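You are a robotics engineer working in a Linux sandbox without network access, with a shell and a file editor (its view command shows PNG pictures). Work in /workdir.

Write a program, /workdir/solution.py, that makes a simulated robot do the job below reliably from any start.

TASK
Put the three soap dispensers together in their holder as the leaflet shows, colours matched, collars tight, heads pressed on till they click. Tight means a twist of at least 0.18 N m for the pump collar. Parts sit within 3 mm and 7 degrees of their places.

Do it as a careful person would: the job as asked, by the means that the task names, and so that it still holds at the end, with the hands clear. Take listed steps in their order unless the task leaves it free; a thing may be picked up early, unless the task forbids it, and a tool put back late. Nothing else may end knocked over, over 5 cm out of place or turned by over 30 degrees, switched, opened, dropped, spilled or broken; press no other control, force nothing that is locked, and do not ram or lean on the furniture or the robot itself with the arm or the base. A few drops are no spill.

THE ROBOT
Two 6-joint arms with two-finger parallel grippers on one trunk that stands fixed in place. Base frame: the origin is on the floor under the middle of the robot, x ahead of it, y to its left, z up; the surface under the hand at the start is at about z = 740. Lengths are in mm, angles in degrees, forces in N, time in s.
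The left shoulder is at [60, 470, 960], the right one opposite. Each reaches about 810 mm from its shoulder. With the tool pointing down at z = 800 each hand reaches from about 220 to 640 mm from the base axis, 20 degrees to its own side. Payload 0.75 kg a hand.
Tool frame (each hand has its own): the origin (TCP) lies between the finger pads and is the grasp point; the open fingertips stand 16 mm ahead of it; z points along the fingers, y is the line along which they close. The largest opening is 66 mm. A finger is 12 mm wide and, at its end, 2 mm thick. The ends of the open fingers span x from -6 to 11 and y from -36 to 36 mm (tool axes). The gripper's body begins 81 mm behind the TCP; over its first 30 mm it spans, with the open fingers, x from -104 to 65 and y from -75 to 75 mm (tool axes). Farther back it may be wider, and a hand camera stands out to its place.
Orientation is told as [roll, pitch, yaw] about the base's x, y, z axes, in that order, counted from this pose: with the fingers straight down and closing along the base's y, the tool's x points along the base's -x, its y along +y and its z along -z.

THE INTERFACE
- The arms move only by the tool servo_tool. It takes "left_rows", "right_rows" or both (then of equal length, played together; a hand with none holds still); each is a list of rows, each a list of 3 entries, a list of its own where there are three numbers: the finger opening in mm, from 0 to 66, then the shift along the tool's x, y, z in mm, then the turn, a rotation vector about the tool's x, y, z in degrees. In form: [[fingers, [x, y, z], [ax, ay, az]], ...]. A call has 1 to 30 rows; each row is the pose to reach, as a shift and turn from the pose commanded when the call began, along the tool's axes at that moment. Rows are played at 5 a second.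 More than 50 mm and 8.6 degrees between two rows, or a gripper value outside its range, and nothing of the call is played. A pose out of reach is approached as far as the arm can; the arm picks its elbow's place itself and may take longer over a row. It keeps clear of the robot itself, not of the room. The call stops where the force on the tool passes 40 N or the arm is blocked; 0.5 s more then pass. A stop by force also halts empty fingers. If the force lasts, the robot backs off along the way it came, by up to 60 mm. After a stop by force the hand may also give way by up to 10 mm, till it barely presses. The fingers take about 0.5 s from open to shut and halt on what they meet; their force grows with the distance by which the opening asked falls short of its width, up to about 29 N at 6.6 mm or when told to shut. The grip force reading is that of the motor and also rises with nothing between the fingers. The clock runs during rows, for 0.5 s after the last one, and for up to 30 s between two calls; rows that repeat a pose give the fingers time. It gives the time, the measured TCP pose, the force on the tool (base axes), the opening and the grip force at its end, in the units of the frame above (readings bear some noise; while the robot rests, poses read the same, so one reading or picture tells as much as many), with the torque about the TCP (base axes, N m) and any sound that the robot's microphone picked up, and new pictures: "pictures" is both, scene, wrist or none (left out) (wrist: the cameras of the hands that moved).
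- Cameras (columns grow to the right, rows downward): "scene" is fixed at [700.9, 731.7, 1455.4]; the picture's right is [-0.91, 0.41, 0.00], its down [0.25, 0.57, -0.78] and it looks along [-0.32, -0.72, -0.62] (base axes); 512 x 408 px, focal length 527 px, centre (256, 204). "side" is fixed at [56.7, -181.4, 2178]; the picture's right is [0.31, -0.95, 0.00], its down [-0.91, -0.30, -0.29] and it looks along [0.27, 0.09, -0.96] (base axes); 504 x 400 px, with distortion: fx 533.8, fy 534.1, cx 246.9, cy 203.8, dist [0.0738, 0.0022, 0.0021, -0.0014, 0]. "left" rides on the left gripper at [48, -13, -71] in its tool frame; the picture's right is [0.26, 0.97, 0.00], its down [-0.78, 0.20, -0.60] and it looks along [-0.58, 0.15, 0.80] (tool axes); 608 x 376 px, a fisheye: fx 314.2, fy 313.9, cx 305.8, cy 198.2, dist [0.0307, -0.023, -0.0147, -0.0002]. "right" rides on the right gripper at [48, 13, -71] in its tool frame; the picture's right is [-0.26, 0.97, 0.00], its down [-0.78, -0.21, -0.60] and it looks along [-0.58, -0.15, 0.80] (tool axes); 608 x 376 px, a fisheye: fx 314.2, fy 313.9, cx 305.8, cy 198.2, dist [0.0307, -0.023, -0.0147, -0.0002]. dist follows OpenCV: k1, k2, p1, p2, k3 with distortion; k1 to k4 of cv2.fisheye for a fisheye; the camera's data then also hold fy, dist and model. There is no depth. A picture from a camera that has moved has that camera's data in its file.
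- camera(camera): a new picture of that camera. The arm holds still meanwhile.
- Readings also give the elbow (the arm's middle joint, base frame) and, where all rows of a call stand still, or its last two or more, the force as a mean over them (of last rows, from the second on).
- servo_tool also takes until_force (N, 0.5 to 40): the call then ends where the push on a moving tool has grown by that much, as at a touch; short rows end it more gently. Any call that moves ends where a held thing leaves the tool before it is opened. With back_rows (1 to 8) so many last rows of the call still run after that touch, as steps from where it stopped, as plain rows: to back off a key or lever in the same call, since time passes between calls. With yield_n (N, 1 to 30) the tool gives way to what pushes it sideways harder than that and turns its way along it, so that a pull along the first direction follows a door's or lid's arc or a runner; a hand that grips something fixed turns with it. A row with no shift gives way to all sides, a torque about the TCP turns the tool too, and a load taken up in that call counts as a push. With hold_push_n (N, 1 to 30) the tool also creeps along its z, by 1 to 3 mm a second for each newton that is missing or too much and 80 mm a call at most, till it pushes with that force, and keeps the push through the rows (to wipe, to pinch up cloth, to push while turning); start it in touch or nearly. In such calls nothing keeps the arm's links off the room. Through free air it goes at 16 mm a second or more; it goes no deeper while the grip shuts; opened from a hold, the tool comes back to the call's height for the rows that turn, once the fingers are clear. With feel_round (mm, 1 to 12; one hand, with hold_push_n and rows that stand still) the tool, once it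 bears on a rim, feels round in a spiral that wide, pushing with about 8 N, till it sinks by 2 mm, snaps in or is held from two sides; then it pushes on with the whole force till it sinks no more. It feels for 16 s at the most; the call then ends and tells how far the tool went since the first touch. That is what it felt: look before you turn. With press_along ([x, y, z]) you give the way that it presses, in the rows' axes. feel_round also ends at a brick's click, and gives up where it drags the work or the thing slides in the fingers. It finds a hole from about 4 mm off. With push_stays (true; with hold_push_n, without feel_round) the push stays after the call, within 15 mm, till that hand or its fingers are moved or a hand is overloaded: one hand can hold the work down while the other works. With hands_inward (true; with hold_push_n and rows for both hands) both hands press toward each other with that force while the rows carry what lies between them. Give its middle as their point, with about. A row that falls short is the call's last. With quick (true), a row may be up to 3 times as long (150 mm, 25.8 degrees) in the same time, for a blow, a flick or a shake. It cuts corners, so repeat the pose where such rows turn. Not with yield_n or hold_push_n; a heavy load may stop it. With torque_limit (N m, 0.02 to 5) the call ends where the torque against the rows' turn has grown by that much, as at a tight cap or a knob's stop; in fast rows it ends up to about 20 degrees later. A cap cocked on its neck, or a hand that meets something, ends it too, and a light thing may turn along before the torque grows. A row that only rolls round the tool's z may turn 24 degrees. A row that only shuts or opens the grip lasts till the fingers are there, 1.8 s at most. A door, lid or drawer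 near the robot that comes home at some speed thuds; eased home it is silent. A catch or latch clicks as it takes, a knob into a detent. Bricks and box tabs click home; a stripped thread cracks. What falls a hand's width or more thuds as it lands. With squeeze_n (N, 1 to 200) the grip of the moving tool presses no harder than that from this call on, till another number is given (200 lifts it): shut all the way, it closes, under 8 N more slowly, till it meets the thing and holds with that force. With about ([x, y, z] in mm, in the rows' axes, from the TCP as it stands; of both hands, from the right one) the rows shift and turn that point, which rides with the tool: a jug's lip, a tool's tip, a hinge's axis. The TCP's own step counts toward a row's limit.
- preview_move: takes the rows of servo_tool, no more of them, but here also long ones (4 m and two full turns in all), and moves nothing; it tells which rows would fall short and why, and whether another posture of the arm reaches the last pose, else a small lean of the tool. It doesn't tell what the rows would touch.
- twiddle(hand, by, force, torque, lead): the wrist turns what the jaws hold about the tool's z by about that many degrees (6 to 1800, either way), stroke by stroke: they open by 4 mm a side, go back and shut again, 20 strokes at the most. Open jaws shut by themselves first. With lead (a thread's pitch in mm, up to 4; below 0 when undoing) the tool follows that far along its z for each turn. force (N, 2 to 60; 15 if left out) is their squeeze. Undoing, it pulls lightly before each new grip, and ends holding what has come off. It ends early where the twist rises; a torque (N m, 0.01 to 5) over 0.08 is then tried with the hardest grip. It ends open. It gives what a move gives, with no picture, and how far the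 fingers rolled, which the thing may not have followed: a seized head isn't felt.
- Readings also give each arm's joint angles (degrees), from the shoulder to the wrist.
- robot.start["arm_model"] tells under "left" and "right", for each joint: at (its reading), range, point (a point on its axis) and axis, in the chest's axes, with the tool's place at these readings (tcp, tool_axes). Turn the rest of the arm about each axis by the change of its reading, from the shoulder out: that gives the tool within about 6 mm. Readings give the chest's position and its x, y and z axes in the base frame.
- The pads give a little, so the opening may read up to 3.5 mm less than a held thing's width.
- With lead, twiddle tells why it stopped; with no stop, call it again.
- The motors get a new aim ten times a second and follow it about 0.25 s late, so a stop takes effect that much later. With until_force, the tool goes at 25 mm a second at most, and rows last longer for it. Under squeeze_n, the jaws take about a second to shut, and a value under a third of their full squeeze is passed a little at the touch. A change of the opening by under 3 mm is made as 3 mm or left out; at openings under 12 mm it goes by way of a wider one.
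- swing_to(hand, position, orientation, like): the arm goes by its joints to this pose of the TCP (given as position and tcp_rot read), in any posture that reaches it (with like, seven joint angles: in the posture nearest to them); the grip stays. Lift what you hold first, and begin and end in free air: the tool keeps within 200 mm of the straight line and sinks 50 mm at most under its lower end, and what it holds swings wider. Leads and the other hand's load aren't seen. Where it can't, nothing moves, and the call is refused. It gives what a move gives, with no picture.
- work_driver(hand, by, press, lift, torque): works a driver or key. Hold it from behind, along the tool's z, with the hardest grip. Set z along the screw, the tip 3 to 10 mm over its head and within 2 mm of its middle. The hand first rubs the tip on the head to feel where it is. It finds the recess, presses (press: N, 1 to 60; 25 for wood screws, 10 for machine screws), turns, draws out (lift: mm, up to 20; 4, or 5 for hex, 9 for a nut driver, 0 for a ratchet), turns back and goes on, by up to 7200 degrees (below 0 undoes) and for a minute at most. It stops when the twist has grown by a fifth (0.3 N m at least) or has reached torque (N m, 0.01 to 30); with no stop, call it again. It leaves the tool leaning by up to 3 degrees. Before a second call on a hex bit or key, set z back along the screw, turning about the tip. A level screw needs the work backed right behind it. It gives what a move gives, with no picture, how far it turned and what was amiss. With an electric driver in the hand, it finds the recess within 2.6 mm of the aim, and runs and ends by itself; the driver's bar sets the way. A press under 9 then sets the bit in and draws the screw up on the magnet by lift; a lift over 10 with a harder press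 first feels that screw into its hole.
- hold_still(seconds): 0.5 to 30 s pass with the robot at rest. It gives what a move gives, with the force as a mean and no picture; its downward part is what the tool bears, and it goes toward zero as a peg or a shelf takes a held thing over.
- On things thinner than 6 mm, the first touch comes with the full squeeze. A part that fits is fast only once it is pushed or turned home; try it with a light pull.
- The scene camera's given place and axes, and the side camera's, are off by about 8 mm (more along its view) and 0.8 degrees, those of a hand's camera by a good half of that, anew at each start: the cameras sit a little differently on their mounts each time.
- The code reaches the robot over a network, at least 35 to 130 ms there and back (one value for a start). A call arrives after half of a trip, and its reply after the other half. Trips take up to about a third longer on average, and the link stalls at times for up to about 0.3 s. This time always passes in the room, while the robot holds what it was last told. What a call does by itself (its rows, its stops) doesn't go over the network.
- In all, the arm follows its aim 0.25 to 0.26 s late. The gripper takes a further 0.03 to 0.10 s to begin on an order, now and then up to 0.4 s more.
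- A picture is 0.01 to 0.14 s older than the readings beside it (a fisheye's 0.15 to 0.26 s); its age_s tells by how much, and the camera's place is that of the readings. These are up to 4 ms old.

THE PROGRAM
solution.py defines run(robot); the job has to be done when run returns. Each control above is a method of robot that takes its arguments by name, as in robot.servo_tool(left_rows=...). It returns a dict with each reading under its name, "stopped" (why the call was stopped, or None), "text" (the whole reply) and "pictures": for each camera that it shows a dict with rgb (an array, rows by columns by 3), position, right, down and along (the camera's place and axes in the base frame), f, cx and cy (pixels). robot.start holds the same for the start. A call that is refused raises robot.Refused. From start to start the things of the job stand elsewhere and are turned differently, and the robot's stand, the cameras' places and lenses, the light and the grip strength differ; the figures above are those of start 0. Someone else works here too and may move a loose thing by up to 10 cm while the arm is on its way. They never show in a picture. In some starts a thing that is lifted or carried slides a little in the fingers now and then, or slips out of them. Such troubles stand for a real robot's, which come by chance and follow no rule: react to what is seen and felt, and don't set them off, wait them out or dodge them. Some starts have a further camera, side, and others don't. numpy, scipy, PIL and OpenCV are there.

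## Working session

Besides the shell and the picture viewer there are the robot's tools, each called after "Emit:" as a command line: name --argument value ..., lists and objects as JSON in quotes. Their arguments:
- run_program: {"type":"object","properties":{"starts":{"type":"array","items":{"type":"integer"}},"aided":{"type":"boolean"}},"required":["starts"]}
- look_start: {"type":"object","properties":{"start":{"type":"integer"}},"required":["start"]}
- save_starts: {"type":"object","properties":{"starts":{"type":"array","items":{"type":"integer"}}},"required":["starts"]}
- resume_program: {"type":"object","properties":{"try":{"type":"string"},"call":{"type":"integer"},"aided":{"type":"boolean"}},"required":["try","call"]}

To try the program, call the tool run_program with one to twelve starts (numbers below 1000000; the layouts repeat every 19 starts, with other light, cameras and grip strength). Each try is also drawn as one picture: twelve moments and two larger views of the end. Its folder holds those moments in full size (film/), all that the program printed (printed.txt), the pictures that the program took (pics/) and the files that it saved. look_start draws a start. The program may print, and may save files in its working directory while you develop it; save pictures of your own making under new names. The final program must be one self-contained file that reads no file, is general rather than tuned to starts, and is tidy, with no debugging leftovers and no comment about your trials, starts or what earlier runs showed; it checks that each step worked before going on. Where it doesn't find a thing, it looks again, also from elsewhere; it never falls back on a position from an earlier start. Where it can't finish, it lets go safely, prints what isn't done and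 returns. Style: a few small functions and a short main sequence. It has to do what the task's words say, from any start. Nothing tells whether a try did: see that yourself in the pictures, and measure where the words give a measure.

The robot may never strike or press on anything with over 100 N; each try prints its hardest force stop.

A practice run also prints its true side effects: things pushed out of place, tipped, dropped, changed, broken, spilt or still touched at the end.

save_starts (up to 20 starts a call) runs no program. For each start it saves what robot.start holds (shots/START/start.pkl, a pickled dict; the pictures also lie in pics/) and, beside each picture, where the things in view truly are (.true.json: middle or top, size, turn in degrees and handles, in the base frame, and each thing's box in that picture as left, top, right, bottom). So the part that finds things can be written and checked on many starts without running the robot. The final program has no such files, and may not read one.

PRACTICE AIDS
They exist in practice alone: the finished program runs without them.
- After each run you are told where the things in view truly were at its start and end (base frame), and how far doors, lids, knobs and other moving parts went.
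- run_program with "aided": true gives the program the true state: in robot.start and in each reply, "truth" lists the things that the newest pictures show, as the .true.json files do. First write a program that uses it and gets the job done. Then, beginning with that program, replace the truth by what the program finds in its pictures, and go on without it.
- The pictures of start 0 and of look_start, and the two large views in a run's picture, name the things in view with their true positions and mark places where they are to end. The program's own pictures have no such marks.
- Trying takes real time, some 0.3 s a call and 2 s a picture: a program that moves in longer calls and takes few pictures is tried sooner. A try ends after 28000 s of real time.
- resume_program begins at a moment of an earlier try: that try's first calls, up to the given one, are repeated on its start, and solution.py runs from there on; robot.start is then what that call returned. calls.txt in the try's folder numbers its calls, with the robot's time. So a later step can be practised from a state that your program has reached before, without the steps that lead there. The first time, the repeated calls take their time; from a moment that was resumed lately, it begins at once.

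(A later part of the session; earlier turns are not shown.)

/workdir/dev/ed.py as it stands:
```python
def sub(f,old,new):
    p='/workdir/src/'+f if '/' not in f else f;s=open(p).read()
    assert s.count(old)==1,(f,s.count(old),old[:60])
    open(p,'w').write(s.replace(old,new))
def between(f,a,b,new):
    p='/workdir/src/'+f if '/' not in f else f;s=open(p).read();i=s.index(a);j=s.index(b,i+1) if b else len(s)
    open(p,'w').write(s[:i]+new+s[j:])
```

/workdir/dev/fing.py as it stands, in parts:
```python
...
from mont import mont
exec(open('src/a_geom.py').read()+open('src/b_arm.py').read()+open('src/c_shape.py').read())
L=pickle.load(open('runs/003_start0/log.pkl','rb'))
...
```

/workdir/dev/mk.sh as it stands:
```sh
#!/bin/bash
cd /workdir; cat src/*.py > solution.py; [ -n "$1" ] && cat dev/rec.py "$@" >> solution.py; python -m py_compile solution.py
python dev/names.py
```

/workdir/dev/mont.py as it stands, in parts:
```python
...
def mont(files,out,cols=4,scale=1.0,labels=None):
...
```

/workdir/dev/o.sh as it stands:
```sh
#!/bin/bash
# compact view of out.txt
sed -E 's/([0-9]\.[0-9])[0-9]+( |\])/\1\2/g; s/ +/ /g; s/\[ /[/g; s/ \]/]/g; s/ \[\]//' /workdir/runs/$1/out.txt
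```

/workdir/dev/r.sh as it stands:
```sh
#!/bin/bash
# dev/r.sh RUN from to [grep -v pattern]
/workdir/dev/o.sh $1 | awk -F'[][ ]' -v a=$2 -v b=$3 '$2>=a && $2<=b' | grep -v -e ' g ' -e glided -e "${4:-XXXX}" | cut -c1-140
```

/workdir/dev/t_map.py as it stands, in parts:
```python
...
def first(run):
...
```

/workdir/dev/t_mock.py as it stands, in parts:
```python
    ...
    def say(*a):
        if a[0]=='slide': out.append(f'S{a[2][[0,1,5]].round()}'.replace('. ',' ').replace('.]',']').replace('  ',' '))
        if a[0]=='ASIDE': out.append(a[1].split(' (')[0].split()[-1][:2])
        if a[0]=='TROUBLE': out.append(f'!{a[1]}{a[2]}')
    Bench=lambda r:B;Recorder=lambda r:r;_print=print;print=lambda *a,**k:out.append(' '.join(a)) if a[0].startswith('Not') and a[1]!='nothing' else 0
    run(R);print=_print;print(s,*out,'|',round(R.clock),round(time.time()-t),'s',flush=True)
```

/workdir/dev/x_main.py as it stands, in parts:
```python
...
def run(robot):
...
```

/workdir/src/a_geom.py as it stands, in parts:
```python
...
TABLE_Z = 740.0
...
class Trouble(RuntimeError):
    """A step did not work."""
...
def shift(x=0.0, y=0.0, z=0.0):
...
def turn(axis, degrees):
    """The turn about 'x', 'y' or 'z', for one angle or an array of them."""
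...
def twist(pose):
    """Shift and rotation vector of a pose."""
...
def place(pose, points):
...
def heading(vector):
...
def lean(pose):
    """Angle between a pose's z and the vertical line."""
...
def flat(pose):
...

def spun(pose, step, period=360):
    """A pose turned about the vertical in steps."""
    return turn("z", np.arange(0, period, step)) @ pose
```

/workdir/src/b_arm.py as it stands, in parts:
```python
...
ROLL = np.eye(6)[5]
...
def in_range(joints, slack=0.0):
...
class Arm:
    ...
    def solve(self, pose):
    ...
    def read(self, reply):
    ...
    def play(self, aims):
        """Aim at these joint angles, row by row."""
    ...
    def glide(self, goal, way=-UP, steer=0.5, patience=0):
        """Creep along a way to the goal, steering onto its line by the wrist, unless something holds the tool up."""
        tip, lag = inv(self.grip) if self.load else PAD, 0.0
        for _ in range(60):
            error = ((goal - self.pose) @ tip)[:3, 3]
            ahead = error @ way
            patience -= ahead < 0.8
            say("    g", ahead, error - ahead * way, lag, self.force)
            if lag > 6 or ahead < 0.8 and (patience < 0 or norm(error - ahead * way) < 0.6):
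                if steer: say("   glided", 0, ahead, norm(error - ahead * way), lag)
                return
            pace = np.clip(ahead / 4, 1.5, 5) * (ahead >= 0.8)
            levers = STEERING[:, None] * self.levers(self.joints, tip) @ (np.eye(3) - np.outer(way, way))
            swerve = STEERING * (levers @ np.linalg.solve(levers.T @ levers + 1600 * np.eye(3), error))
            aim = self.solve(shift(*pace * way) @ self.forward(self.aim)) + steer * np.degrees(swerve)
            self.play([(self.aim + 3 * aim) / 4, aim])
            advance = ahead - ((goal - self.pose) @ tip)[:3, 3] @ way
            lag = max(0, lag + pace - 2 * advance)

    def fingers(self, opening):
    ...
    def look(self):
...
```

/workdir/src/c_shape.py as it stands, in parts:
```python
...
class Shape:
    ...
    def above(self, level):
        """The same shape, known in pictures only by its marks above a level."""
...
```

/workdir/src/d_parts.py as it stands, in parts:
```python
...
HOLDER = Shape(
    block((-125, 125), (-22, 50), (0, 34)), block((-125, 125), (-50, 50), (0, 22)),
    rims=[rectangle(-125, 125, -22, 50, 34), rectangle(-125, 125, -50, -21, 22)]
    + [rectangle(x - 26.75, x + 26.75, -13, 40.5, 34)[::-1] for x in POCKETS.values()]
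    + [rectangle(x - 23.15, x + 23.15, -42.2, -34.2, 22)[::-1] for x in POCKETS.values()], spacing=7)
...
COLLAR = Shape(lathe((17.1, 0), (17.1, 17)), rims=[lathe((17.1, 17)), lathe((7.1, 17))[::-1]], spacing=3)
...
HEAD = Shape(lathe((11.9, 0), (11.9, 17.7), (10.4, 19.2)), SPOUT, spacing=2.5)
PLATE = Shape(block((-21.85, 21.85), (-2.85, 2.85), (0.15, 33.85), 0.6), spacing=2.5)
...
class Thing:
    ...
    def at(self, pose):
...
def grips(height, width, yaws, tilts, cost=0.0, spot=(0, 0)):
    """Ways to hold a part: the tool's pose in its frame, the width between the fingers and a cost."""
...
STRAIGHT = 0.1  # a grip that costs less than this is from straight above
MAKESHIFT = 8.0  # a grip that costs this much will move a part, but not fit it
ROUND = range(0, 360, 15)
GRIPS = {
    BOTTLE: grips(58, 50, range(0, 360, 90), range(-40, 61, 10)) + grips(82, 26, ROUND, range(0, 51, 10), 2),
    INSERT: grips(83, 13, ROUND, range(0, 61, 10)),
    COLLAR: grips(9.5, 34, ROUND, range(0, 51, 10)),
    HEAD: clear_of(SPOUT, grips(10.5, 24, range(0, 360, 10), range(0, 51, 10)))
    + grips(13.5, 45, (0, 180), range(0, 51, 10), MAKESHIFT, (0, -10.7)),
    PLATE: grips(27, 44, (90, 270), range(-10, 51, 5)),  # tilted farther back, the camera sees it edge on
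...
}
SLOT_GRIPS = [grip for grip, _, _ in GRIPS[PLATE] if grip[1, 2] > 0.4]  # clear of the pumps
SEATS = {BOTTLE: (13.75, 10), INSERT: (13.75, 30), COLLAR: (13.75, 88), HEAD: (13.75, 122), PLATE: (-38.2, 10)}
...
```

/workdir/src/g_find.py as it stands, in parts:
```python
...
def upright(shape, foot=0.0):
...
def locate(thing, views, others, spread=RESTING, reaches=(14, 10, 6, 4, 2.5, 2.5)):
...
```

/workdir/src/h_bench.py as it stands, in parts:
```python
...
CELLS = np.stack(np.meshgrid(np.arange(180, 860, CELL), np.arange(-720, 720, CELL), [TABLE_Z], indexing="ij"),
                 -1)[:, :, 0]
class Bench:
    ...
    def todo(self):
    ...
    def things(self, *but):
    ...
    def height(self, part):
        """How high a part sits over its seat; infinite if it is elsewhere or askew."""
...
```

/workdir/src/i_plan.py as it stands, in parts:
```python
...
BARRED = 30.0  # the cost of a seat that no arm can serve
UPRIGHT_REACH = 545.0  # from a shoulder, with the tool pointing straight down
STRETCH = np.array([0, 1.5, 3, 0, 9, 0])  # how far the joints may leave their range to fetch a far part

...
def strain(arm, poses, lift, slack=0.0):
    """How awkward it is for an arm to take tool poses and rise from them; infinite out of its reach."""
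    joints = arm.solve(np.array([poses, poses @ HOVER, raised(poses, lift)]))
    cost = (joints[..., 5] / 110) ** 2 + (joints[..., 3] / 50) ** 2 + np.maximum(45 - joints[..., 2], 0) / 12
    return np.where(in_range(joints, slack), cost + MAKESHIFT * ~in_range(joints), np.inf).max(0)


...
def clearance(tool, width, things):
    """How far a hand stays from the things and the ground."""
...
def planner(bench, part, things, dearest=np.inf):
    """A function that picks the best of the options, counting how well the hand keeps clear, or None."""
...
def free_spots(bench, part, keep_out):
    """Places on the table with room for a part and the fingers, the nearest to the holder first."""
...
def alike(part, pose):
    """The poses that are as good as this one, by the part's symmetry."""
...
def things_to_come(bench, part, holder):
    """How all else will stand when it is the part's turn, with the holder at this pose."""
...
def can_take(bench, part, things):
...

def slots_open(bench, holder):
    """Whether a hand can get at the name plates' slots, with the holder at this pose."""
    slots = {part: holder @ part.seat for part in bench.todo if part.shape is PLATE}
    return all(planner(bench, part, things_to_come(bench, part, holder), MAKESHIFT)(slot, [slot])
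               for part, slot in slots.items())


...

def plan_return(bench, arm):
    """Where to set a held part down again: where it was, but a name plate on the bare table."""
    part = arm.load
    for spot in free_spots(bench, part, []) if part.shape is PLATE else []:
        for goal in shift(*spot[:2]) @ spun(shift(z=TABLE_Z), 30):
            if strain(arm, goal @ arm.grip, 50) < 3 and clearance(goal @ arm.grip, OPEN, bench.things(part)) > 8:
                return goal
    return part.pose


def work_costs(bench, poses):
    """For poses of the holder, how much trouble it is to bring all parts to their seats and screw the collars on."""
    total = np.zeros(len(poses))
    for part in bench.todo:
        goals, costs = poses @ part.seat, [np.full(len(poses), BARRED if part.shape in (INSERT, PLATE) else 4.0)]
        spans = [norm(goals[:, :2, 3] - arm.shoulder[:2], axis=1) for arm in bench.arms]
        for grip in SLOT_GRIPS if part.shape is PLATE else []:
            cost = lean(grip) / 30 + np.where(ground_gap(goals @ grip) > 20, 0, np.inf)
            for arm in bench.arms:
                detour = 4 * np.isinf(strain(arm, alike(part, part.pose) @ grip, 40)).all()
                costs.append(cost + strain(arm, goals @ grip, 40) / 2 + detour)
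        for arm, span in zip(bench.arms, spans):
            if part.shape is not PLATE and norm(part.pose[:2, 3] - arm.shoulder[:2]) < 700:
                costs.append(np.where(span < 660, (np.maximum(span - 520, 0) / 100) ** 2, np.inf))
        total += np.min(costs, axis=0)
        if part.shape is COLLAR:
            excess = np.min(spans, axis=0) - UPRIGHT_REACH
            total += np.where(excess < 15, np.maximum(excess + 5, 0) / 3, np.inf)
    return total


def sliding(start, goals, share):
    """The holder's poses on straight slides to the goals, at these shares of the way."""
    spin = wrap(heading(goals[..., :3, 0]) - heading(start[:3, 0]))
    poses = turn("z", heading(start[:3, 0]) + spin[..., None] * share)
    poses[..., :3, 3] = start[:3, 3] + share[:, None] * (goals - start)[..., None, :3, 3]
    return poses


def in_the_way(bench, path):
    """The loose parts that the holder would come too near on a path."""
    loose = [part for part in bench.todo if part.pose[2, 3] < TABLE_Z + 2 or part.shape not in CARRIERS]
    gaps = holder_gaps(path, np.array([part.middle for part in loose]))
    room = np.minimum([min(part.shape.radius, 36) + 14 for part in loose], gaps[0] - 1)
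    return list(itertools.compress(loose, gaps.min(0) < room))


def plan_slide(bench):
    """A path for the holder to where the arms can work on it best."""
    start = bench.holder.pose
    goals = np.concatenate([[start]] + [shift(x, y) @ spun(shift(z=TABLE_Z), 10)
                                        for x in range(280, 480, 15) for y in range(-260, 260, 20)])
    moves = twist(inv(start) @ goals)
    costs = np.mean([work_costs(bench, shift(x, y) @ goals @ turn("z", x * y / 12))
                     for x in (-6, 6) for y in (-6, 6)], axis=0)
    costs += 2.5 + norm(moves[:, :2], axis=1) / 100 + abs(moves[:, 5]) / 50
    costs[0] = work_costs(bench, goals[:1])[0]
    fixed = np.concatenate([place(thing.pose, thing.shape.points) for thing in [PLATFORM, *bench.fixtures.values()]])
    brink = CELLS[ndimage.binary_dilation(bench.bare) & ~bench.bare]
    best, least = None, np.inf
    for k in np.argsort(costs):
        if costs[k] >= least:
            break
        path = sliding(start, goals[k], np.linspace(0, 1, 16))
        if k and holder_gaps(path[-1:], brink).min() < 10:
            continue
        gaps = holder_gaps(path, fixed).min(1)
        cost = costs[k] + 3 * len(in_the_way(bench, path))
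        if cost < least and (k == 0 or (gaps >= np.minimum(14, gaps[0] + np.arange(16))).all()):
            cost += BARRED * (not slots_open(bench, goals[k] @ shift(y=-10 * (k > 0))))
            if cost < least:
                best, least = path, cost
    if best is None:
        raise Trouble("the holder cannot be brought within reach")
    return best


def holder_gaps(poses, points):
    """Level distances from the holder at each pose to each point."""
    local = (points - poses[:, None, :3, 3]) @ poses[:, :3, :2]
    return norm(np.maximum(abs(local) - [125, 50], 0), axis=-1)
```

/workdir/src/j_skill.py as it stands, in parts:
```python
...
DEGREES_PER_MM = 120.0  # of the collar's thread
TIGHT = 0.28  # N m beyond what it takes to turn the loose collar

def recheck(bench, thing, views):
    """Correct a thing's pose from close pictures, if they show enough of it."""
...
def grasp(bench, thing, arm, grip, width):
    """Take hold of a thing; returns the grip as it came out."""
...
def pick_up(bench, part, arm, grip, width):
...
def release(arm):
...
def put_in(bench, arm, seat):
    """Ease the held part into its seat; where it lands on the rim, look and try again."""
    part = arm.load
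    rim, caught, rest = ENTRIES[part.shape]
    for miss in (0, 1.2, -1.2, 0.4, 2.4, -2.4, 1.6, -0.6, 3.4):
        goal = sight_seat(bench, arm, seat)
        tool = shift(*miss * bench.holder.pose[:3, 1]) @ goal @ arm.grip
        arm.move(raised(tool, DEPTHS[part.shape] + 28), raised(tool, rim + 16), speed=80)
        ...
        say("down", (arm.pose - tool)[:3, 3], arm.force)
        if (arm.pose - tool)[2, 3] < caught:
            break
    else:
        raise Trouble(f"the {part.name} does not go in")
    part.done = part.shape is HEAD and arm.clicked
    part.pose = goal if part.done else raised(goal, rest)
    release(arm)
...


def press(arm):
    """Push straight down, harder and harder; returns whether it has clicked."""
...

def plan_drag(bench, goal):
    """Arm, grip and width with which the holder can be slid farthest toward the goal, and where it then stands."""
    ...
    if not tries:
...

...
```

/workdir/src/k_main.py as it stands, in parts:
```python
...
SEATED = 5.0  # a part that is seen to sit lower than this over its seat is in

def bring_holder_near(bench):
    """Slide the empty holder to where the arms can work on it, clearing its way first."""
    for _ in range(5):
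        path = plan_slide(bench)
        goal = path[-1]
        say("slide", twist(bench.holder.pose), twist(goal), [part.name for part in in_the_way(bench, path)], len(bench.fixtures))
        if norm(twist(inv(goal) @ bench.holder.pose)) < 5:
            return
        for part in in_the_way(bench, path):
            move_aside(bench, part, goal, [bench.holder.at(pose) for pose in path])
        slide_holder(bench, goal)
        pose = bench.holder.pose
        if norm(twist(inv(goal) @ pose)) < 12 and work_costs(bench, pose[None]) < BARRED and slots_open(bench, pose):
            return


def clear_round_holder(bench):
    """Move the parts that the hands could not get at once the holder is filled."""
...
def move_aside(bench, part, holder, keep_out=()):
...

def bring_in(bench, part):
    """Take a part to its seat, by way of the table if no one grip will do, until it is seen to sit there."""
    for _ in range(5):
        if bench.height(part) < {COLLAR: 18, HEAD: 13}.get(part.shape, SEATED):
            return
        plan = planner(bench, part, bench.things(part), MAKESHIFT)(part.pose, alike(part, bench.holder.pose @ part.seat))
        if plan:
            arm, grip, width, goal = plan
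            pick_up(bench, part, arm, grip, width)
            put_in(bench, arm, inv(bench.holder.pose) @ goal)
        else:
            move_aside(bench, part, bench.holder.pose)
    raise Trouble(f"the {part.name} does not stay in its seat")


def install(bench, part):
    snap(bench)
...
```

```bash
cd /workdir; dev/r.sh 024_start21 940 1230 track | grep -E "INSTALL|ASIDE|grasp|TROUBLE|down|TRUE|recheck name" | cut -c1-110 | head -40
```

```text
[947 1404] down [0.2 -0.9 10.9] [-3.9 3.9 11.8]
[973 1433] down [0.1 -0.5 0.2] [-5.4 6.3 13.6]
[977 1438] TRUE orange name plate [-79.8 -37.7 27.] [750.0, 784.0] 1.0 0
[977 1438] recheck name plate (orange) [-0.6 -0.9 0.2 0. -0. 0.2]
[977 1438] INSTALL name plate (green)
[977 1438] ASIDE name plate (green) [420. 180. 740. 0. 0. 45.]
[979 1444] recheck name plate (green) [2.1 0.3 -0.1 0. -0. 0.5]
[986 1453] grasp left 0.0 [0. 0.6 -0.4 0.2 0.1 -0.3] 42.9
[1005 1476] recheck name plate (green) [0.8 -2.1 0.4 0.1 -0. 0.1]
[1005 1476] ASIDE name plate (green) [420. 140. 740. 0. 0. 45.]
[1007 1480] recheck name plate (green) [0.3 0.1 0.3 0. -0. -0.1]
[1014 1488] grasp left 0.1 [-0.8 -0.1 -0.1 -0.1 -0.4 0.3] 42.9
[1035 1513] recheck name plate (green) [0.1 -0.4 0.5 0.1 -0. -0.2]
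[1035 1513] ASIDE name plate (green) [440. 80. 740. 0. 0. 105.]
[1037 1517] recheck name plate (green) [-0.1 -0. 0.2 0.1 0. -0.1]
[1046 1527] grasp left 10.1 [0.2 -0.5 1.5 -0.2 0. 0.4] 42.9
[1065 1552] recheck name plate (green) [-2. -0.7 0.2 0.1 0. 0.3]
[1065 1552] ASIDE name plate (green) [440. 60. 740. 0. 0. 120.]
[1067 1556] recheck name plate (green) [-0.1 -0. 0.2 0.1 0. 0.2]
[1074 1565] grasp left 10.1 [0.5 -0. -0.1 -0.1 -0.1 0.5] 42.9
[1095 1590] recheck name plate (green) [-1.4 -4.3 2. -8.2 3. -0.6]
[1098 1601] recheck name plate (green) [0.6 3.6 -0.5 6.3 -2.6 0.6]
[1106 1610] grasp left 28.1 [1.2 -1. 2.9 -0. 0. -0.] 42.9
[1130 1646] down [0.9 -0.6 0.2] [-5.7 10.6 12.5]
[1134 1651] TRUE green name plate [0.5 -37.7 27.] [750.0, 784.0] -179.0 0
[1134 1651] recheck name plate (green) [0.5 0.5 0.3 -0. 0. 0.6]
[1134 1651] TROUBLE the name plate (green) does not stay in its seat 
[1176 1758] INSTALL name plate (green)
[1176 1758] INSTALL name plate (blue)
[1176 1758] ASIDE name plate (blue) [320. 120. 740. 0. 0. 105.]
[1178 1764] recheck name plate (blue) [1.2 0.5 0.3 0. -0. -0.1]
[1186 1773] grasp left 9.9 [-2. -0.1 -0.8 0.2 -0.5 -0.4] 42.9
[1205 1798] recheck name plate (blue) [-0.6 -0.3 0.3 0.1 -0. -0.5]
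[1209 1813] recheck name plate (blue) [-0.5 1. -0.6 0. -0. 0.1]
[1219 1824] grasp right 29.8 [-1.9 1.9 0.1 -0.4 -0.1 0.1] 42.9
```

```bash
cd /workdir; python dev/pl.py 024_start35 bottle | cut -c1-150; dev/r.sh 024_start35 660 690 track | cut -c1-90 | head -30;  dev/r.sh 024_start31 755 758 | cut -c1-100 | head -8; dev/r.sh 024_start30 205 275 track | cut -c1-100 | head
```

```text
024_start35 [126] bottle (orange) left 50.02 [-0.4 1.8 0.1 -0.6 0.3 0.1] 24.6 
  145 G[1.9 0.3 2.4 0.3 -0.8 0.4] 0.8 [1.6 0.2 24.9][2.6 -0.9 25.]
  161 G[3.8 0.2 2.8 0.8 2.8 0.9] 0.92 [3.7 1.6 38.3][4.4 -1. 24.1]
  173 G[0.1 0 -0.3 0.2 1.1 0.3] 0.92 [2.5 0.5 38.3][3.4 -2.3 24.1]
  185 G[0 0.1 -0.3 0.3 1.5 0.4] 0.93 [0.9 0.2 24.2][2.2 0.1 24.2]
  201 G[0 0 -0.1 0.3 0.2 0.1] 0.93 [1.6 0.8 24.8][2. -1.7 24.3]
  215 G[0 0 -0.1 0.5 0.7 0.2] 0.93 [0.7 0.9 24.2][1.8 -0.6 24.1]
  233 G[0 0.1 -0.1 0.2 0 0] 0.94 [1.7 0.9 24.4][2.3 -0.3 24.2]
  248 G[0 0 0 0.2 0.2 0] 0.95 [1.2 0.4 24.][2.6 -1.2 24.4]
  267 G[0 -0.1 -0.1 0 1.2 0.3] 0.94 [0.9 1. 24.2][1.5 -0.6 24.2]
     the bottle (orange) does not go in 
  284 G[0.1 -0.2 0.1 -0.1 0.1 0.1] 0.88 
024_start35 [340] bottle (orange) left 49.98 [-0.4 0.8 -0.1 -0.3 0.1 0] 24.6 
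  357 G[0.1 0.4 -0.4 0.6 -0.5 -0.4] 0.97 [1.5 0.8 26.3][1.6 -1.6 21.5]
  371 G[0.2 0.2 -0.3 0.6 1.5 0.7] 0.98 [1.1 1.1 25.1][0.9 -0.9 23.5]
  386 G[0 0.1 -0.1 0.4 0.3 0.3] 0.98 [1.2 -0.4 29.6][1.9 -1.9 29.5]
  402 G[4.4 0 3.8 0.1 1. 1.] 0.95 [0.8 0.3 25.3][2.7 -1.6 2.]
     orange bottle [-79. 14. 55.] [750.0, 840.0] 1.0 0 
024_start35 [430] bottle (green) left 30.36 [-1.6 -0.2 1.8 -0.1 0.1 -0.8] 24.6 
  447 G[-0.1 0.1 2.7 0.4 0.1 0.4] 0.99 R[1.3 -0.3 -0.2 0 0 0.2] [1.8 0.6 38.6][2.4 -2.4 18.9]
  461 G[0.1 0 0 -0.1 1.1 -0.2] 0.99 R[0.1 -0.2 0.1 0 0 0] [2.3 2.3 39.9][2.7 0.1 40.8]
  468 G[0.1 0 -0.1 0 -0.1 0] 1.0 R[0 -0.2 0 0.1 0 -0.2] [0.8 0.4 26.1][1.2 -3.3 -0.4]
     green bottle [0 15. 55.] [750.0, 840.0] 90.0 0 
024_start35 [496] bottle (blue) left 20.21 [-0.2 0.6 1.8 -0.1 0.2 -0.1] 48.9 
  514 G[-0.8 0.2 0.2 -0.2 0.1 -0.2] 0.97 R[0.1 0.4 0.2 0 0 0.2] [0.5 0.2 25.7][1.3 -1.7 18.4]
  529 G[0 0 0 0.1 0.1 0] 0.99 R[0 0.3 -0.2 0 0 0] [0.4 0.6 24.][1.3 -0.4 -0.2]
     blue bottle [80 14. 55.] [750.0, 840.0] 0.0 0 
[661 991] TRUE pump insert [-1. 14. 81.] [770.0, 872.0] -46.0 0
[661 991] recheck pump insert (green) [1.7 0.6 0. -0. -0.1 -0.2]
[661 991] INSTALL pump insert (blue)
[663 996] recheck pump insert (blue) [-2.2 0.1 -0.1 -0. -0.1 0.]
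[670 1005] grasp right 0.1 [0.3 -0.1 -0.6 -0.4 0.2 0.3] 11.5
[675 1016] grip [0.7 -0.6 -1.2 -0.4 -0.2 0.1] 0.42
[675 1016] grip [2.6 0.3 -0.4 1.2 -14. 1.] 0.54
[675 1016] grip [-1.2 -0.1 -0.5 -1.4 10. 1.] 0.3
[675 1016] grip [1.1 -0.6 4.4 -0.1 -1.6 0.] 0.47
[675 1016] grip [0.8 -0.6 4.5 0.8 -14.1 0.5] 0.45
[675 1016] grip [-1. -1. 2.7 -3.8 10.7 3.1] 0.42
[675 1016] grip [-0.1 -0.4 -0. -2.5 0.1 0.7] 0.53
[675 1016] grip [-4.9 0.9 -0.8 -5.8 -16.1 -5.2] 0.38
[675 1016] grip [-1.6 -0.9 -0.2 -3. 9.3 3.] 0.29
[675 1016] grip [-2.4 -1.6 4.4 -0.8 0.8 2.4] 0.39
[675 1016] grip [-1.1 -0.2 6.7 -1.5 -7.9 -0.4] 0.33
[675 1016] grip [-2.8 -1.4 3.5 -3.5 9.4 4.6] 0.27
[675 1016] grip [1.1 -0.1 -0.9 -2.2 -0.7 -0.4] 0.55
[675 1016] grip [6.4 0.3 1.4 0.3 -9.4 0.6] 0.41
[675 1016] grip [7.8 -0.8 0.4 1.7 15.1 -2.2] 0.25
[675 1016] grip [4.7 0. 6.4 -2. -4.6 -0.7] 0.42
[675 1016] grip [5.8 -0. 6.7 0. -15.2 -0.] 0.26
[675 1016] grip [6.9 -1.5 6.8 1.6 15.2 -2.5] 0.26
[675 1016] TROUBLE the pump insert (blue) is not seen in the fingers 
[677 1022] grip [1. 0. 0.6 0.1 -0.5 0.] 0.84
[756 1122] TRUE pump collar [0.7 14.1 97.] [828.0, 845.0] 99.0 0
[756 1122] track collar (green) 0 0 [-1.4 -0.8 -0.5 0. 0. -2.6] 0.75
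[756 1122] track collar (green) 0 0 [-1.2 -1.2 -1.3 -0.2 0. -0.8] 0.82
[756 1122] recheck collar (green) [-1.4 -0.8 -0.5 0. 0. -2.6]
[756 1122] INSTALL collar (blue)
[758 1129] track collar (blue) 0 0 [0. 0. 0. -0. -0. 0.] 0.0
[758 1129] track collar (blue) 0 0 [0. 0. 0. -0. -0. 0.] 0.0
[758 1129] track collar (blue) 0 -7 [-0. -7. 0. -0. -0. 0.] 0.0
[206 380] recheck bottle (blue) [-0.2 -0.8 0.1 0. -0. -0.8]
[214 391] grasp left 29.8 [-0.3 -0.2 0.5 -0.2 0.2 -0.2] 49.0
[216 395] TROUBLE the left arm stopped: stopped in row 6 (left hand): the held thing left the tool; 
[262 508] MISSING
[262 508] INSTALL bottle (blue)
[264 514] recheck bottle (blue) [0.3 -0.5 0.6 0. -0. 0.8]
[273 525] grasp left 30.0 [1.9 0.3 0.6 0.4 0.5 -0.7] 49.0
```

```bash
cd /workdir; cat > /tmp/a.py <<'E'
import glob,re,numpy as np
np.set_printoptions(precision=1,suppress=True,linewidth=200)
num=lambda s:[float(x) for x in re.findall(r'-?\d+\.?\d*(?:e[-+]\d+)?',s)]
true,false,free=[],[],[]
for f in sorted(glob.glob('/workdir/runs/024_*/out.txt')):
    L=[l.split('] ',1)[-1].strip() for l in open(f)];N=[l.split()[0] for l in open(f)]
    for i,b in enumerate(L):
        if b.startswith('g '):
            v=num(b);nx=L[i+1]
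            if v[4]>6:
                if nx.startswith('down'): true.append(v[7])
                else: false.append((f.split('/')[3][9:],N[i],L[i+2].split()[0],v[0],v[4],v[7]))
            elif nx.startswith('g ') and v[0]-num(nx)[0]>1.5 and v[0]>3: 
                j=i
                while L[j].startswith('g '): j+=1
                if L[j].startswith('glided'): free.append(v[7])
print('contact',len(true),np.percentile(true,[0,2,10,25,50,75,100]));print('free',len(free),np.percentile(free,[0,10,50,90,99,99.9,100]))
for x in false: print(*x,end=' | ')
E
python /tmp/a.py
```

```text
contact 152 [-1.2  1.1  4.8  7.2 10.1 12.8 21.6]
free 1567 [-3.   1.   2.   2.8  3.5  4.3  5.2]
19 [67 track 1.49 7.06 11.8 | 19 [94 track 3.01 6.25 16.7 | 19 [922 rim 3.26 6.58 -1.2 | 21 [68 track 2.04 6.26 12.7 | 21 [1001 track 3.08 6.17 9.6 | 21 [1031 track 2.65 6.89 15.7 | 21 [1061 track 3.59 7.67 12.4 | 21 [1091 track 2.41 7.3 12.3 | 21 [1201 track 2.27 7.07 14.0 | 23 [67 track 2.2 7.29 15.1 | 23 [406 rim 4.34 8.28 -1.7 | 24 [66 track 1.85 6.64 13.5 | 24 [95 track 2.22 6.19 9.7 | 24 [152 track 2.82 6.94 6.2 | 24 [1084 track 2.73 6.98 14.5 | 30 [94 track 1.53 6.68 19.0 | 30 [805 track 1.67 7.13 6.0 | 30 [1109 track 2.42 6.01 7.8 | 31 [65 track 1.05 6.58 11.1 | 31 [95 track 0.82 7.0 13.9 | 31 [1208 track 2.31 6.65 11.9 | 33 [65 track 2.08 6.31 16.2 | 33 [277 rim 7.66 7.55 2.2 | 33 [323 rim 10.01 6.26 2.7 | 35 [164 rim 12.86 9.66 2.2 | 35 [176 rim 12.79 9.41 1.1 | 35 [294 track 2.01 6.75 5.1 | 35 [396 rim 4.17 6.92 5.0 | 35 [450 rim 13.06 6.39 -0.4 | 35 [463 rim 14.4 9.92 0.3 | 35 [703 track 0.96 6.51 14.6 | 
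```

```bash
cd /workdir; cp -r src /tmp/src_024; cat > /tmp/e.py <<'E'
exec(open('/workdir/dev/ed.py').read())
sub('b_arm.py',"            if lag > 6 or ahead < 0.8 and (patience < 0 or norm(error - ahead * way) < 0.6):\n",
"""            held_up = lag + min(self.force[2], 9) > 13
            if held_up or ahead < 0.8 and (patience < 0 or norm(error - ahead * way) < 0.6):
""")
sub('a_geom.py','''def spun(''','''def jiggled(pose):
    """A few poses around this one, as far off as a thing may be set down."""
    return [shift(x, y) @ pose @ turn("z", x * y / 12) for x in (-6, 6) for y in (-6, 6)]


def spun(''')
# grips
sub('d_parts.py',"MAKESHIFT = 8.0","MAKESHIFT = 4.0")
sub('d_parts.py',"grips(82, 26, ROUND, range(0, 51, 10), 2)","grips(82, 26, ROUND, range(0, 51, 10), MAKESHIFT)")
sub('d_parts.py',"grips(13.5, 45, (0, 180), range(0, 51, 10), MAKESHIFT, (0, -10.7))","grips(13.5, 45, (0, 180), range(0, 51, 10), 2 * MAKESHIFT, (0, -10.7))")
sub('d_parts.py',"for grip, _, _ in GRIPS[PLATE] if grip[1, 2] > 0.4]","for grip, _, cost in GRIPS[PLATE] if grip[1, 2] > 0.4 and cost < MAKESHIFT]")
sub('i_plan.py',"cost + MAKESHIFT * ~in_range(joints)","cost + 8 * ~in_range(joints)")
between('i_plan.py','def slots_open(','def plan_return(','''def seat_planner(bench, part, things, holder):
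    """A function that plans to take a part from a pose to its seat; a head is pressed on from straight above."""
    plan = planner(bench, part, things, STRAIGHT if part.shape is HEAD else MAKESHIFT)
    return lambda start: plan(start, alike(part, holder @ part.seat))


def slots_open(bench, holder):
    """Whether a hand can get at the name plates' slots, with the holder at this pose."""
    return all(seat_planner(bench, part, things_to_come(bench, part, holder), holder)(holder @ part.seat)
               for part in bench.todo if part.shape is PLATE)


def plan_stopover(bench, part, holder, keep_out=()):
    """A plan to set a part down on the table where it is out of the way and can go on to its seat."""
    plan = planner(bench, part, bench.things(part))
    onward = seat_planner(bench, part, things_to_come(bench, part, holder), holder)
    for spot in free_spots(bench, part, list(keep_out)) if can_take(bench, part, bench.things(part)) else []:
        goals = [goal for goal in shift(*spot[:2]) @ upright(part.shape) if all(map(onward, jiggled(goal)))]
        found = goals and plan(part.pose, np.concatenate([alike(part, goal) for goal in goals]))
        if found:
            return found
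    raise Trouble(f"there is no way to move the {part.name}")


''')
sub('i_plan.py',"detour = 4 * np.isinf","detour = 2.5 * np.isinf")
between('i_plan.py','def sliding(','def in_the_way(','''def sliding(start, goal, bulge):
    """The holder's poses on a slide to the goal that bulges out by a level vector."""
    share = np.linspace(0, 1, 41)
    poses = turn("z", heading(start[:3, 0]) + share * twist(inv(start) @ goal)[5])
    poses[:, :3, 3] = start[:3, 3] + np.outer(share, (goal - start)[:3, 3])
    poses[:, :2, 3] += np.outer(4 * share * (1 - share), bulge)
    return poses


''')
between('i_plan.py','def plan_slide(','def holder_gaps(','''def slide_goals(bench):
    """Poses for the holder, each with the trouble of sliding it there and working on it, the best first."""
    goals = np.concatenate([shift(x, y) @ spun(shift(z=TABLE_Z), 10)
                            for x in range(280, 480, 15) for y in range(-260, 260, 20)])
    moves = twist(inv(bench.holder.pose) @ goals)
    costs = np.mean([work_costs(bench, poses) for poses in jiggled(goals)], axis=0)
    costs += 2.5 + norm(moves[:, :2], axis=1) / 100 + abs(moves[:, 5]) / 30
    return [(goals[k], costs[k]) for k in np.argsort(costs)]


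def open_paths(start, goal, fixed):
    """Slides that keep the holder off the fixed points, the more so the more it turns; each with its detour."""
    margin = 14 + min(abs(twist(inv(start) @ goal)[5]) / 4, 16)
    for bulge in BULGES if holder_gaps(goal[None], fixed).min() > margin else []:
        path = sliding(start, goal, bulge)
        gaps = holder_gaps(path[::2], fixed).min(1)
        if (gaps >= np.minimum(margin, gaps[0] + np.arange(len(gaps)))).all():
            yield path, norm(bulge)


def plan_slide(bench):
    """A path on the table for the holder to where the arms can work on it best, or None if it had better stay."""
    start = bench.holder.pose
    fixed = np.concatenate([CELLS[ndimage.binary_dilation(bench.bare) & ~bench.bare][::2]]
                           + [place(thing.pose, thing.shape.points[::2]) for thing in bench.fixtures.values()])
    best, least = None, work_costs(bench, start[None])[0] + BARRED * (not slots_open(bench, start))
    for goal, cost in slide_goals(bench):
        if cost >= least:
            break
        for path, detour in open_paths(start, goal, fixed):
            total = cost + detour / 40 + 3 * len(in_the_way(bench, path))
            if total < least and not slots_open(bench, goal @ shift(y=-10)):
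                total += BARRED
            if total < least:
                best, least = path, total
    if least == np.inf:
        raise Trouble("the holder cannot be brought within reach")
    return best


''')
sub('i_plan.py','''STRETCH =''','''BULGES = sorted(itertools.product((-40, 0, 40, 80, 120), (-80, -40, 0, 40, 80)), key=norm)
STRETCH =''')
between('j_skill.py','def plan_drag(',None,'''def plan_drag(bench, path):
    """Arm, grip and width with which the holder can be slid farthest along a path, and that much of the path."""
    tries = []
    for arm, (grip, width, cost) in itertools.product(bench.arms, GRIPS[HOLDER]):
        strains = strain(arm, path @ grip, 45, -TWIST * ROLL)
        for step in range(0, len(path), 2):
            if np.isinf(strains[step]) or clearance(path[step] @ grip, width, bench.things(bench.holder)) < 8:
                break
            tries.append((cost + strains[:step + 1].max() - step / 4, arm, grip, width, path[:step + 1]))
    if not tries:
        raise Trouble("the holder cannot be taken")
    return min(tries, key=lambda item: item[0])[1:]


def drag(bench, arm, aims):
    """Move the hand that grips the holder, and see where that comes to stand; it twists between the fingers."""
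    holder, grip = bench.holder, inv(bench.holder.pose) @ arm.pose
    arm.play(aims)
    view, pivot = arm.look(), shift(*grip[:2, 3])
    starts = flat(arm.pose @ inv(grip)) @ pivot @ turn("z", np.arange(-15, 16, 3)) @ inv(pivot)
    pose, share = max((locate(holder.at(start @ shift(y=slip)), [view], bench.things(holder))
                       for start in starts for slip in (0, -6, 6)), key=lambda found: found[1])
    say("follow", twist(inv(starts[5]) @ pose), share, arm.width, arm.force)
    if share < 0.6:
        raise Trouble("the holder has slipped")
    holder.pose = flat(pose)


def slide_holder(bench, path):
    """Take the holder by a partition and slide it along a path, step by step."""
    holder = bench.holder
    arm, grip, width, path = plan_drag(bench, path)
    grasp(bench, holder, arm, grip, width)
    for _ in range(40):
        misses = norm(twist(inv(path) @ holder.pose) * [1, 1, 0, 0, 0, 2.2], axis=1)
        say("slid", misses.argmin(), misses.min(), twist(inv(path[-1]) @ holder.pose))
        if misses[-1] < 7 or misses.min() > 30:
            break
        ahead = path[misses < misses.min() + 25][-1]
        change = arm.solve(ahead @ inv(holder.pose) @ arm.pose) - arm.joints
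        drag(bench, arm, np.linspace(arm.aim, arm.aim + 0.8 * change, 6))
    drag(bench, arm, np.linspace(arm.aim, arm.joints, 4))
    release(arm)
    recheck(bench, holder, [arm.look()])


''')
sub('j_skill.py','''TIGHT = 0.28''','''TWIST = 25.0  # how far the hand turns before the gripped holder follows
TIGHT = 0.28''')
sub('j_skill.py','''        if (arm.pose - tool)[2, 3] < caught:
            break
''','''        error = (arm.pose - goal @ arm.grip)[:3, 3]
        if error[2] < caught and (part.shape is not HEAD or arm.clicked or norm(error[:2]) < 2):
            break
''')
sub('j_skill.py',"part.done = part.shape is HEAD and arm.clicked","part.done = part.shape is HEAD and press(arm)")
between('k_main.py','def bring_holder_near(','def clear_round_holder(','''def bring_holder_near(bench):
    """Slide the empty holder to where the arms can work on it, clearing its way first."""
    for _ in range(5):
        path = plan_slide(bench)
        if path is None:
            return
        say("slide", twist(bench.holder.pose), twist(path[-1]), [part.name for part in in_the_way(bench, path)], (path[20] - path[0] / 2 - path[-1] / 2)[:2, 3])
        for part in in_the_way(bench, path):
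            move_aside(bench, part, path[-1], [bench.holder.at(pose) for pose in path[::2]])
        slide_holder(bench, path)
        planned, reached = work_costs(bench, np.array([path[-1], bench.holder.pose]))
        if reached < planned + 4 and slots_open(bench, bench.holder.pose):
            return


''')
between('k_main.py','def bring_in(','def install(','''def bring_in(bench, part):
    """Take a part to its seat, by way of the table if no one grip will do, until it is seen to sit there."""
    moves = itertools.count(1)
    while bench.height(part) > {COLLAR: 18, HEAD: 13}.get(part.shape, SEATED):
        if next(moves) > 5:
            raise Trouble(f"the {part.name} does not get into its seat")
        plan = seat_planner(bench, part, bench.things(part), bench.holder.pose)(part.pose)
        if plan:
            arm, grip, width, goal = plan
            pick_up(bench, part, arm, grip, width)
            put_in(bench, arm, inv(bench.holder.pose) @ goal)
        else:
            move_aside(bench, part, bench.holder.pose)


''')
sub('/workdir/dev/t_mock.py',"f'S{a[2][[0,1,5]].round()}'","f'S{a[1][5]:.0f}{a[2][[0,1,5]].round()}{a[4].round() if norm(a[4])>1 else str()}'")
E
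python /tmp/e.py; dev/mk.sh /dev/null
(python dev/t_mock.py 270 0 023_start13 0 1 2 3 4 5 6 7 8 > /tmp/p1.txt 2>&1 &  python dev/t_mock.py 270 0 9 10 11 12 13 14 15 16 17 18 > /tmp/p2.txt 2>&1; wait); cat /tmp/p1.txt /tmp/p2.txt | cut -c1-260
```

```text
Still running in the background as job /tmp/bash_jobs.1000/ac811a49d2b6 (pid 2081).
```

```bash
cat /tmp/p1.txt /tmp/p2.txt | cut -c1-260
```

```text
023_start13 S91[385 -60 -70][80 40] bo he bo bo bo bo bo !the bottle (blue) does not get into its seat bo bo bo bo bo !the bottle (blue) does not get into its seat bo bo bo bo bo !the bottle (blue) does not get into its seat bo bo bo bo bo !the bottle (blue) d
9 S-88[370 -40 -80][-40  0] co he he pl pl | 1286 14 s
10 S-92[370 -40 -80] bo co he pl | 1224 20 s
11 S-112[ 370 -20 -110][-40  0] he !there is no way to move the pump head (orange) !there is no way to move the pump head (orange) !there is no way to move the pump head (orange) !there is no way to move the pump head (orange) !there is no way to move the pump
```

```bash
cd /workdir; kill -- -$(cat /tmp/bash_jobs.1000/ac811a49d2b6/pid) 2>/dev/null; pkill -f t_mock
cat /tmp/p1.txt /tmp/p2.txt | cut -c1-200; grep -c "def seat_planner" src/i_plan.py
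```

```text
023_start13 S91[385 -60 -70][80 40] bo he bo bo bo bo bo !the bottle (blue) does not get into its seat bo bo bo bo bo !the bottle (blue) does not get into its seat bo bo bo bo bo !the bottle (blue) do
9 S-88[370 -40 -80][-40  0] co he he pl pl | 1286 14 s
10 S-92[370 -40 -80] bo co he pl | 1224 20 s
11 S-112[ 370 -20 -110][-40  0] he !there is no way to move the pump head (orange) !there is no way to move the pump head (orange) !there is no way to move the pump head (orange) !there is no way to m
12 S-88[370 -40 -80] bo co !there is no way to move the pump head (orange) !there is no way to move the pump head (orange) !there is no way to move the pump head (orange) !there is no way to move the 
1
```

```bash
cd /workdir; python - <<'E'
exec(open('/workdir/dev/ed.py').read())
sub('/workdir/dev/t_mock.py',"        if a[0]=='TROUBLE': out.append(f'!{a[1]}{a[2]}')\n","        if a[0]=='TROUBLE': out.append(f'!{a[1]}{a[2]}');raise KeyboardInterrupt\n")
sub('/workdir/dev/t_mock.py',"    run(R);print=_print;","    try: run(R)\n    except KeyboardInterrupt: pass\n    print=_print;")
E
cat > /tmp/a.py <<'E'
exec(open('/workdir/dev/t_mock.py').read())
p=B.todo[0];print(p.name,twist(p.pose),twist(B.holder.pose))
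seat=B.holder.pose@p.seat;print('spans',[round(norm((seat[:3,3]-a.shoulder)[:2])) for a in B.arms],[round(norm((p.pose[:3,3]-a.shoulder)[:2])) for a in B.arms])
on=seat_planner(B,p,things_to_come(B,p,B.holder.pose),B.holder.pose);d=lambda r:r and (r[0].side,round(lean(r[1])))
print(d(on(seat)),d(on(p.pose)),[d(on(q)) for q in jiggled(p.pose)],d(seat_planner(B,p,B.things(p),B.holder.pose)(p.pose)))
S=free_spots(B,p,[]);print(len(S),[s[:2].tolist() for s in S if max(norm((s-a.shoulder)[:2]) for a in B.arms)<730])
mont([top(B)],'v/a.png',1,1,['x'])
E
timeout 280 python /tmp/a.py 270 0 023_start13 | cut -c1-300 & timeout 280 python /tmp/a.py 270 0 12 | cut -c1-400; wait
```

```text
023_start13 S91[385 -60 -70][80 40] bo he bo bo bo bo bo !the bottle (blue) does not get into its seat | 352 10 s
bottle (blue) [460.  60. 740.   0.   0.  45.] [389. -57. 740.   0.   0. -69.]
spans [505, 703] [664, 573]
('right', 0) None [('right', 20), ('right', 30), ('right', 20), ('right', 30)] None
458 [[460.0, 60.0], [460.0, 80.0], [480.0, 80.0], [460.0, 100.0], [480.0, 100.0], [500.0, 100.0], [460.0, 120.0], [480.0, 120.0], [460.0, 140.0]]
12 S-88[370 -40 -80] bo co !there is no way to move the pump head (orange) | 820 72 s
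pump head (orange) [ 416. -378.  740.    0.    0.  179.] [372. -40. 740.   0.   0. -80.]
spans [599, 531] [368, 919]
('left', 0) None [None, None, None, None] None
478 [[500.0, -100.0], [460.0, 60.0], [460.0, 80.0], [480.0, 80.0], [460.0, 100.0], [480.0, 100.0], [500.0, 100.0], [460.0, 120.0], [480.0, 120.0], [460.0, 140.0], [400.0, 160.0], [420.0, 160.0]]
```

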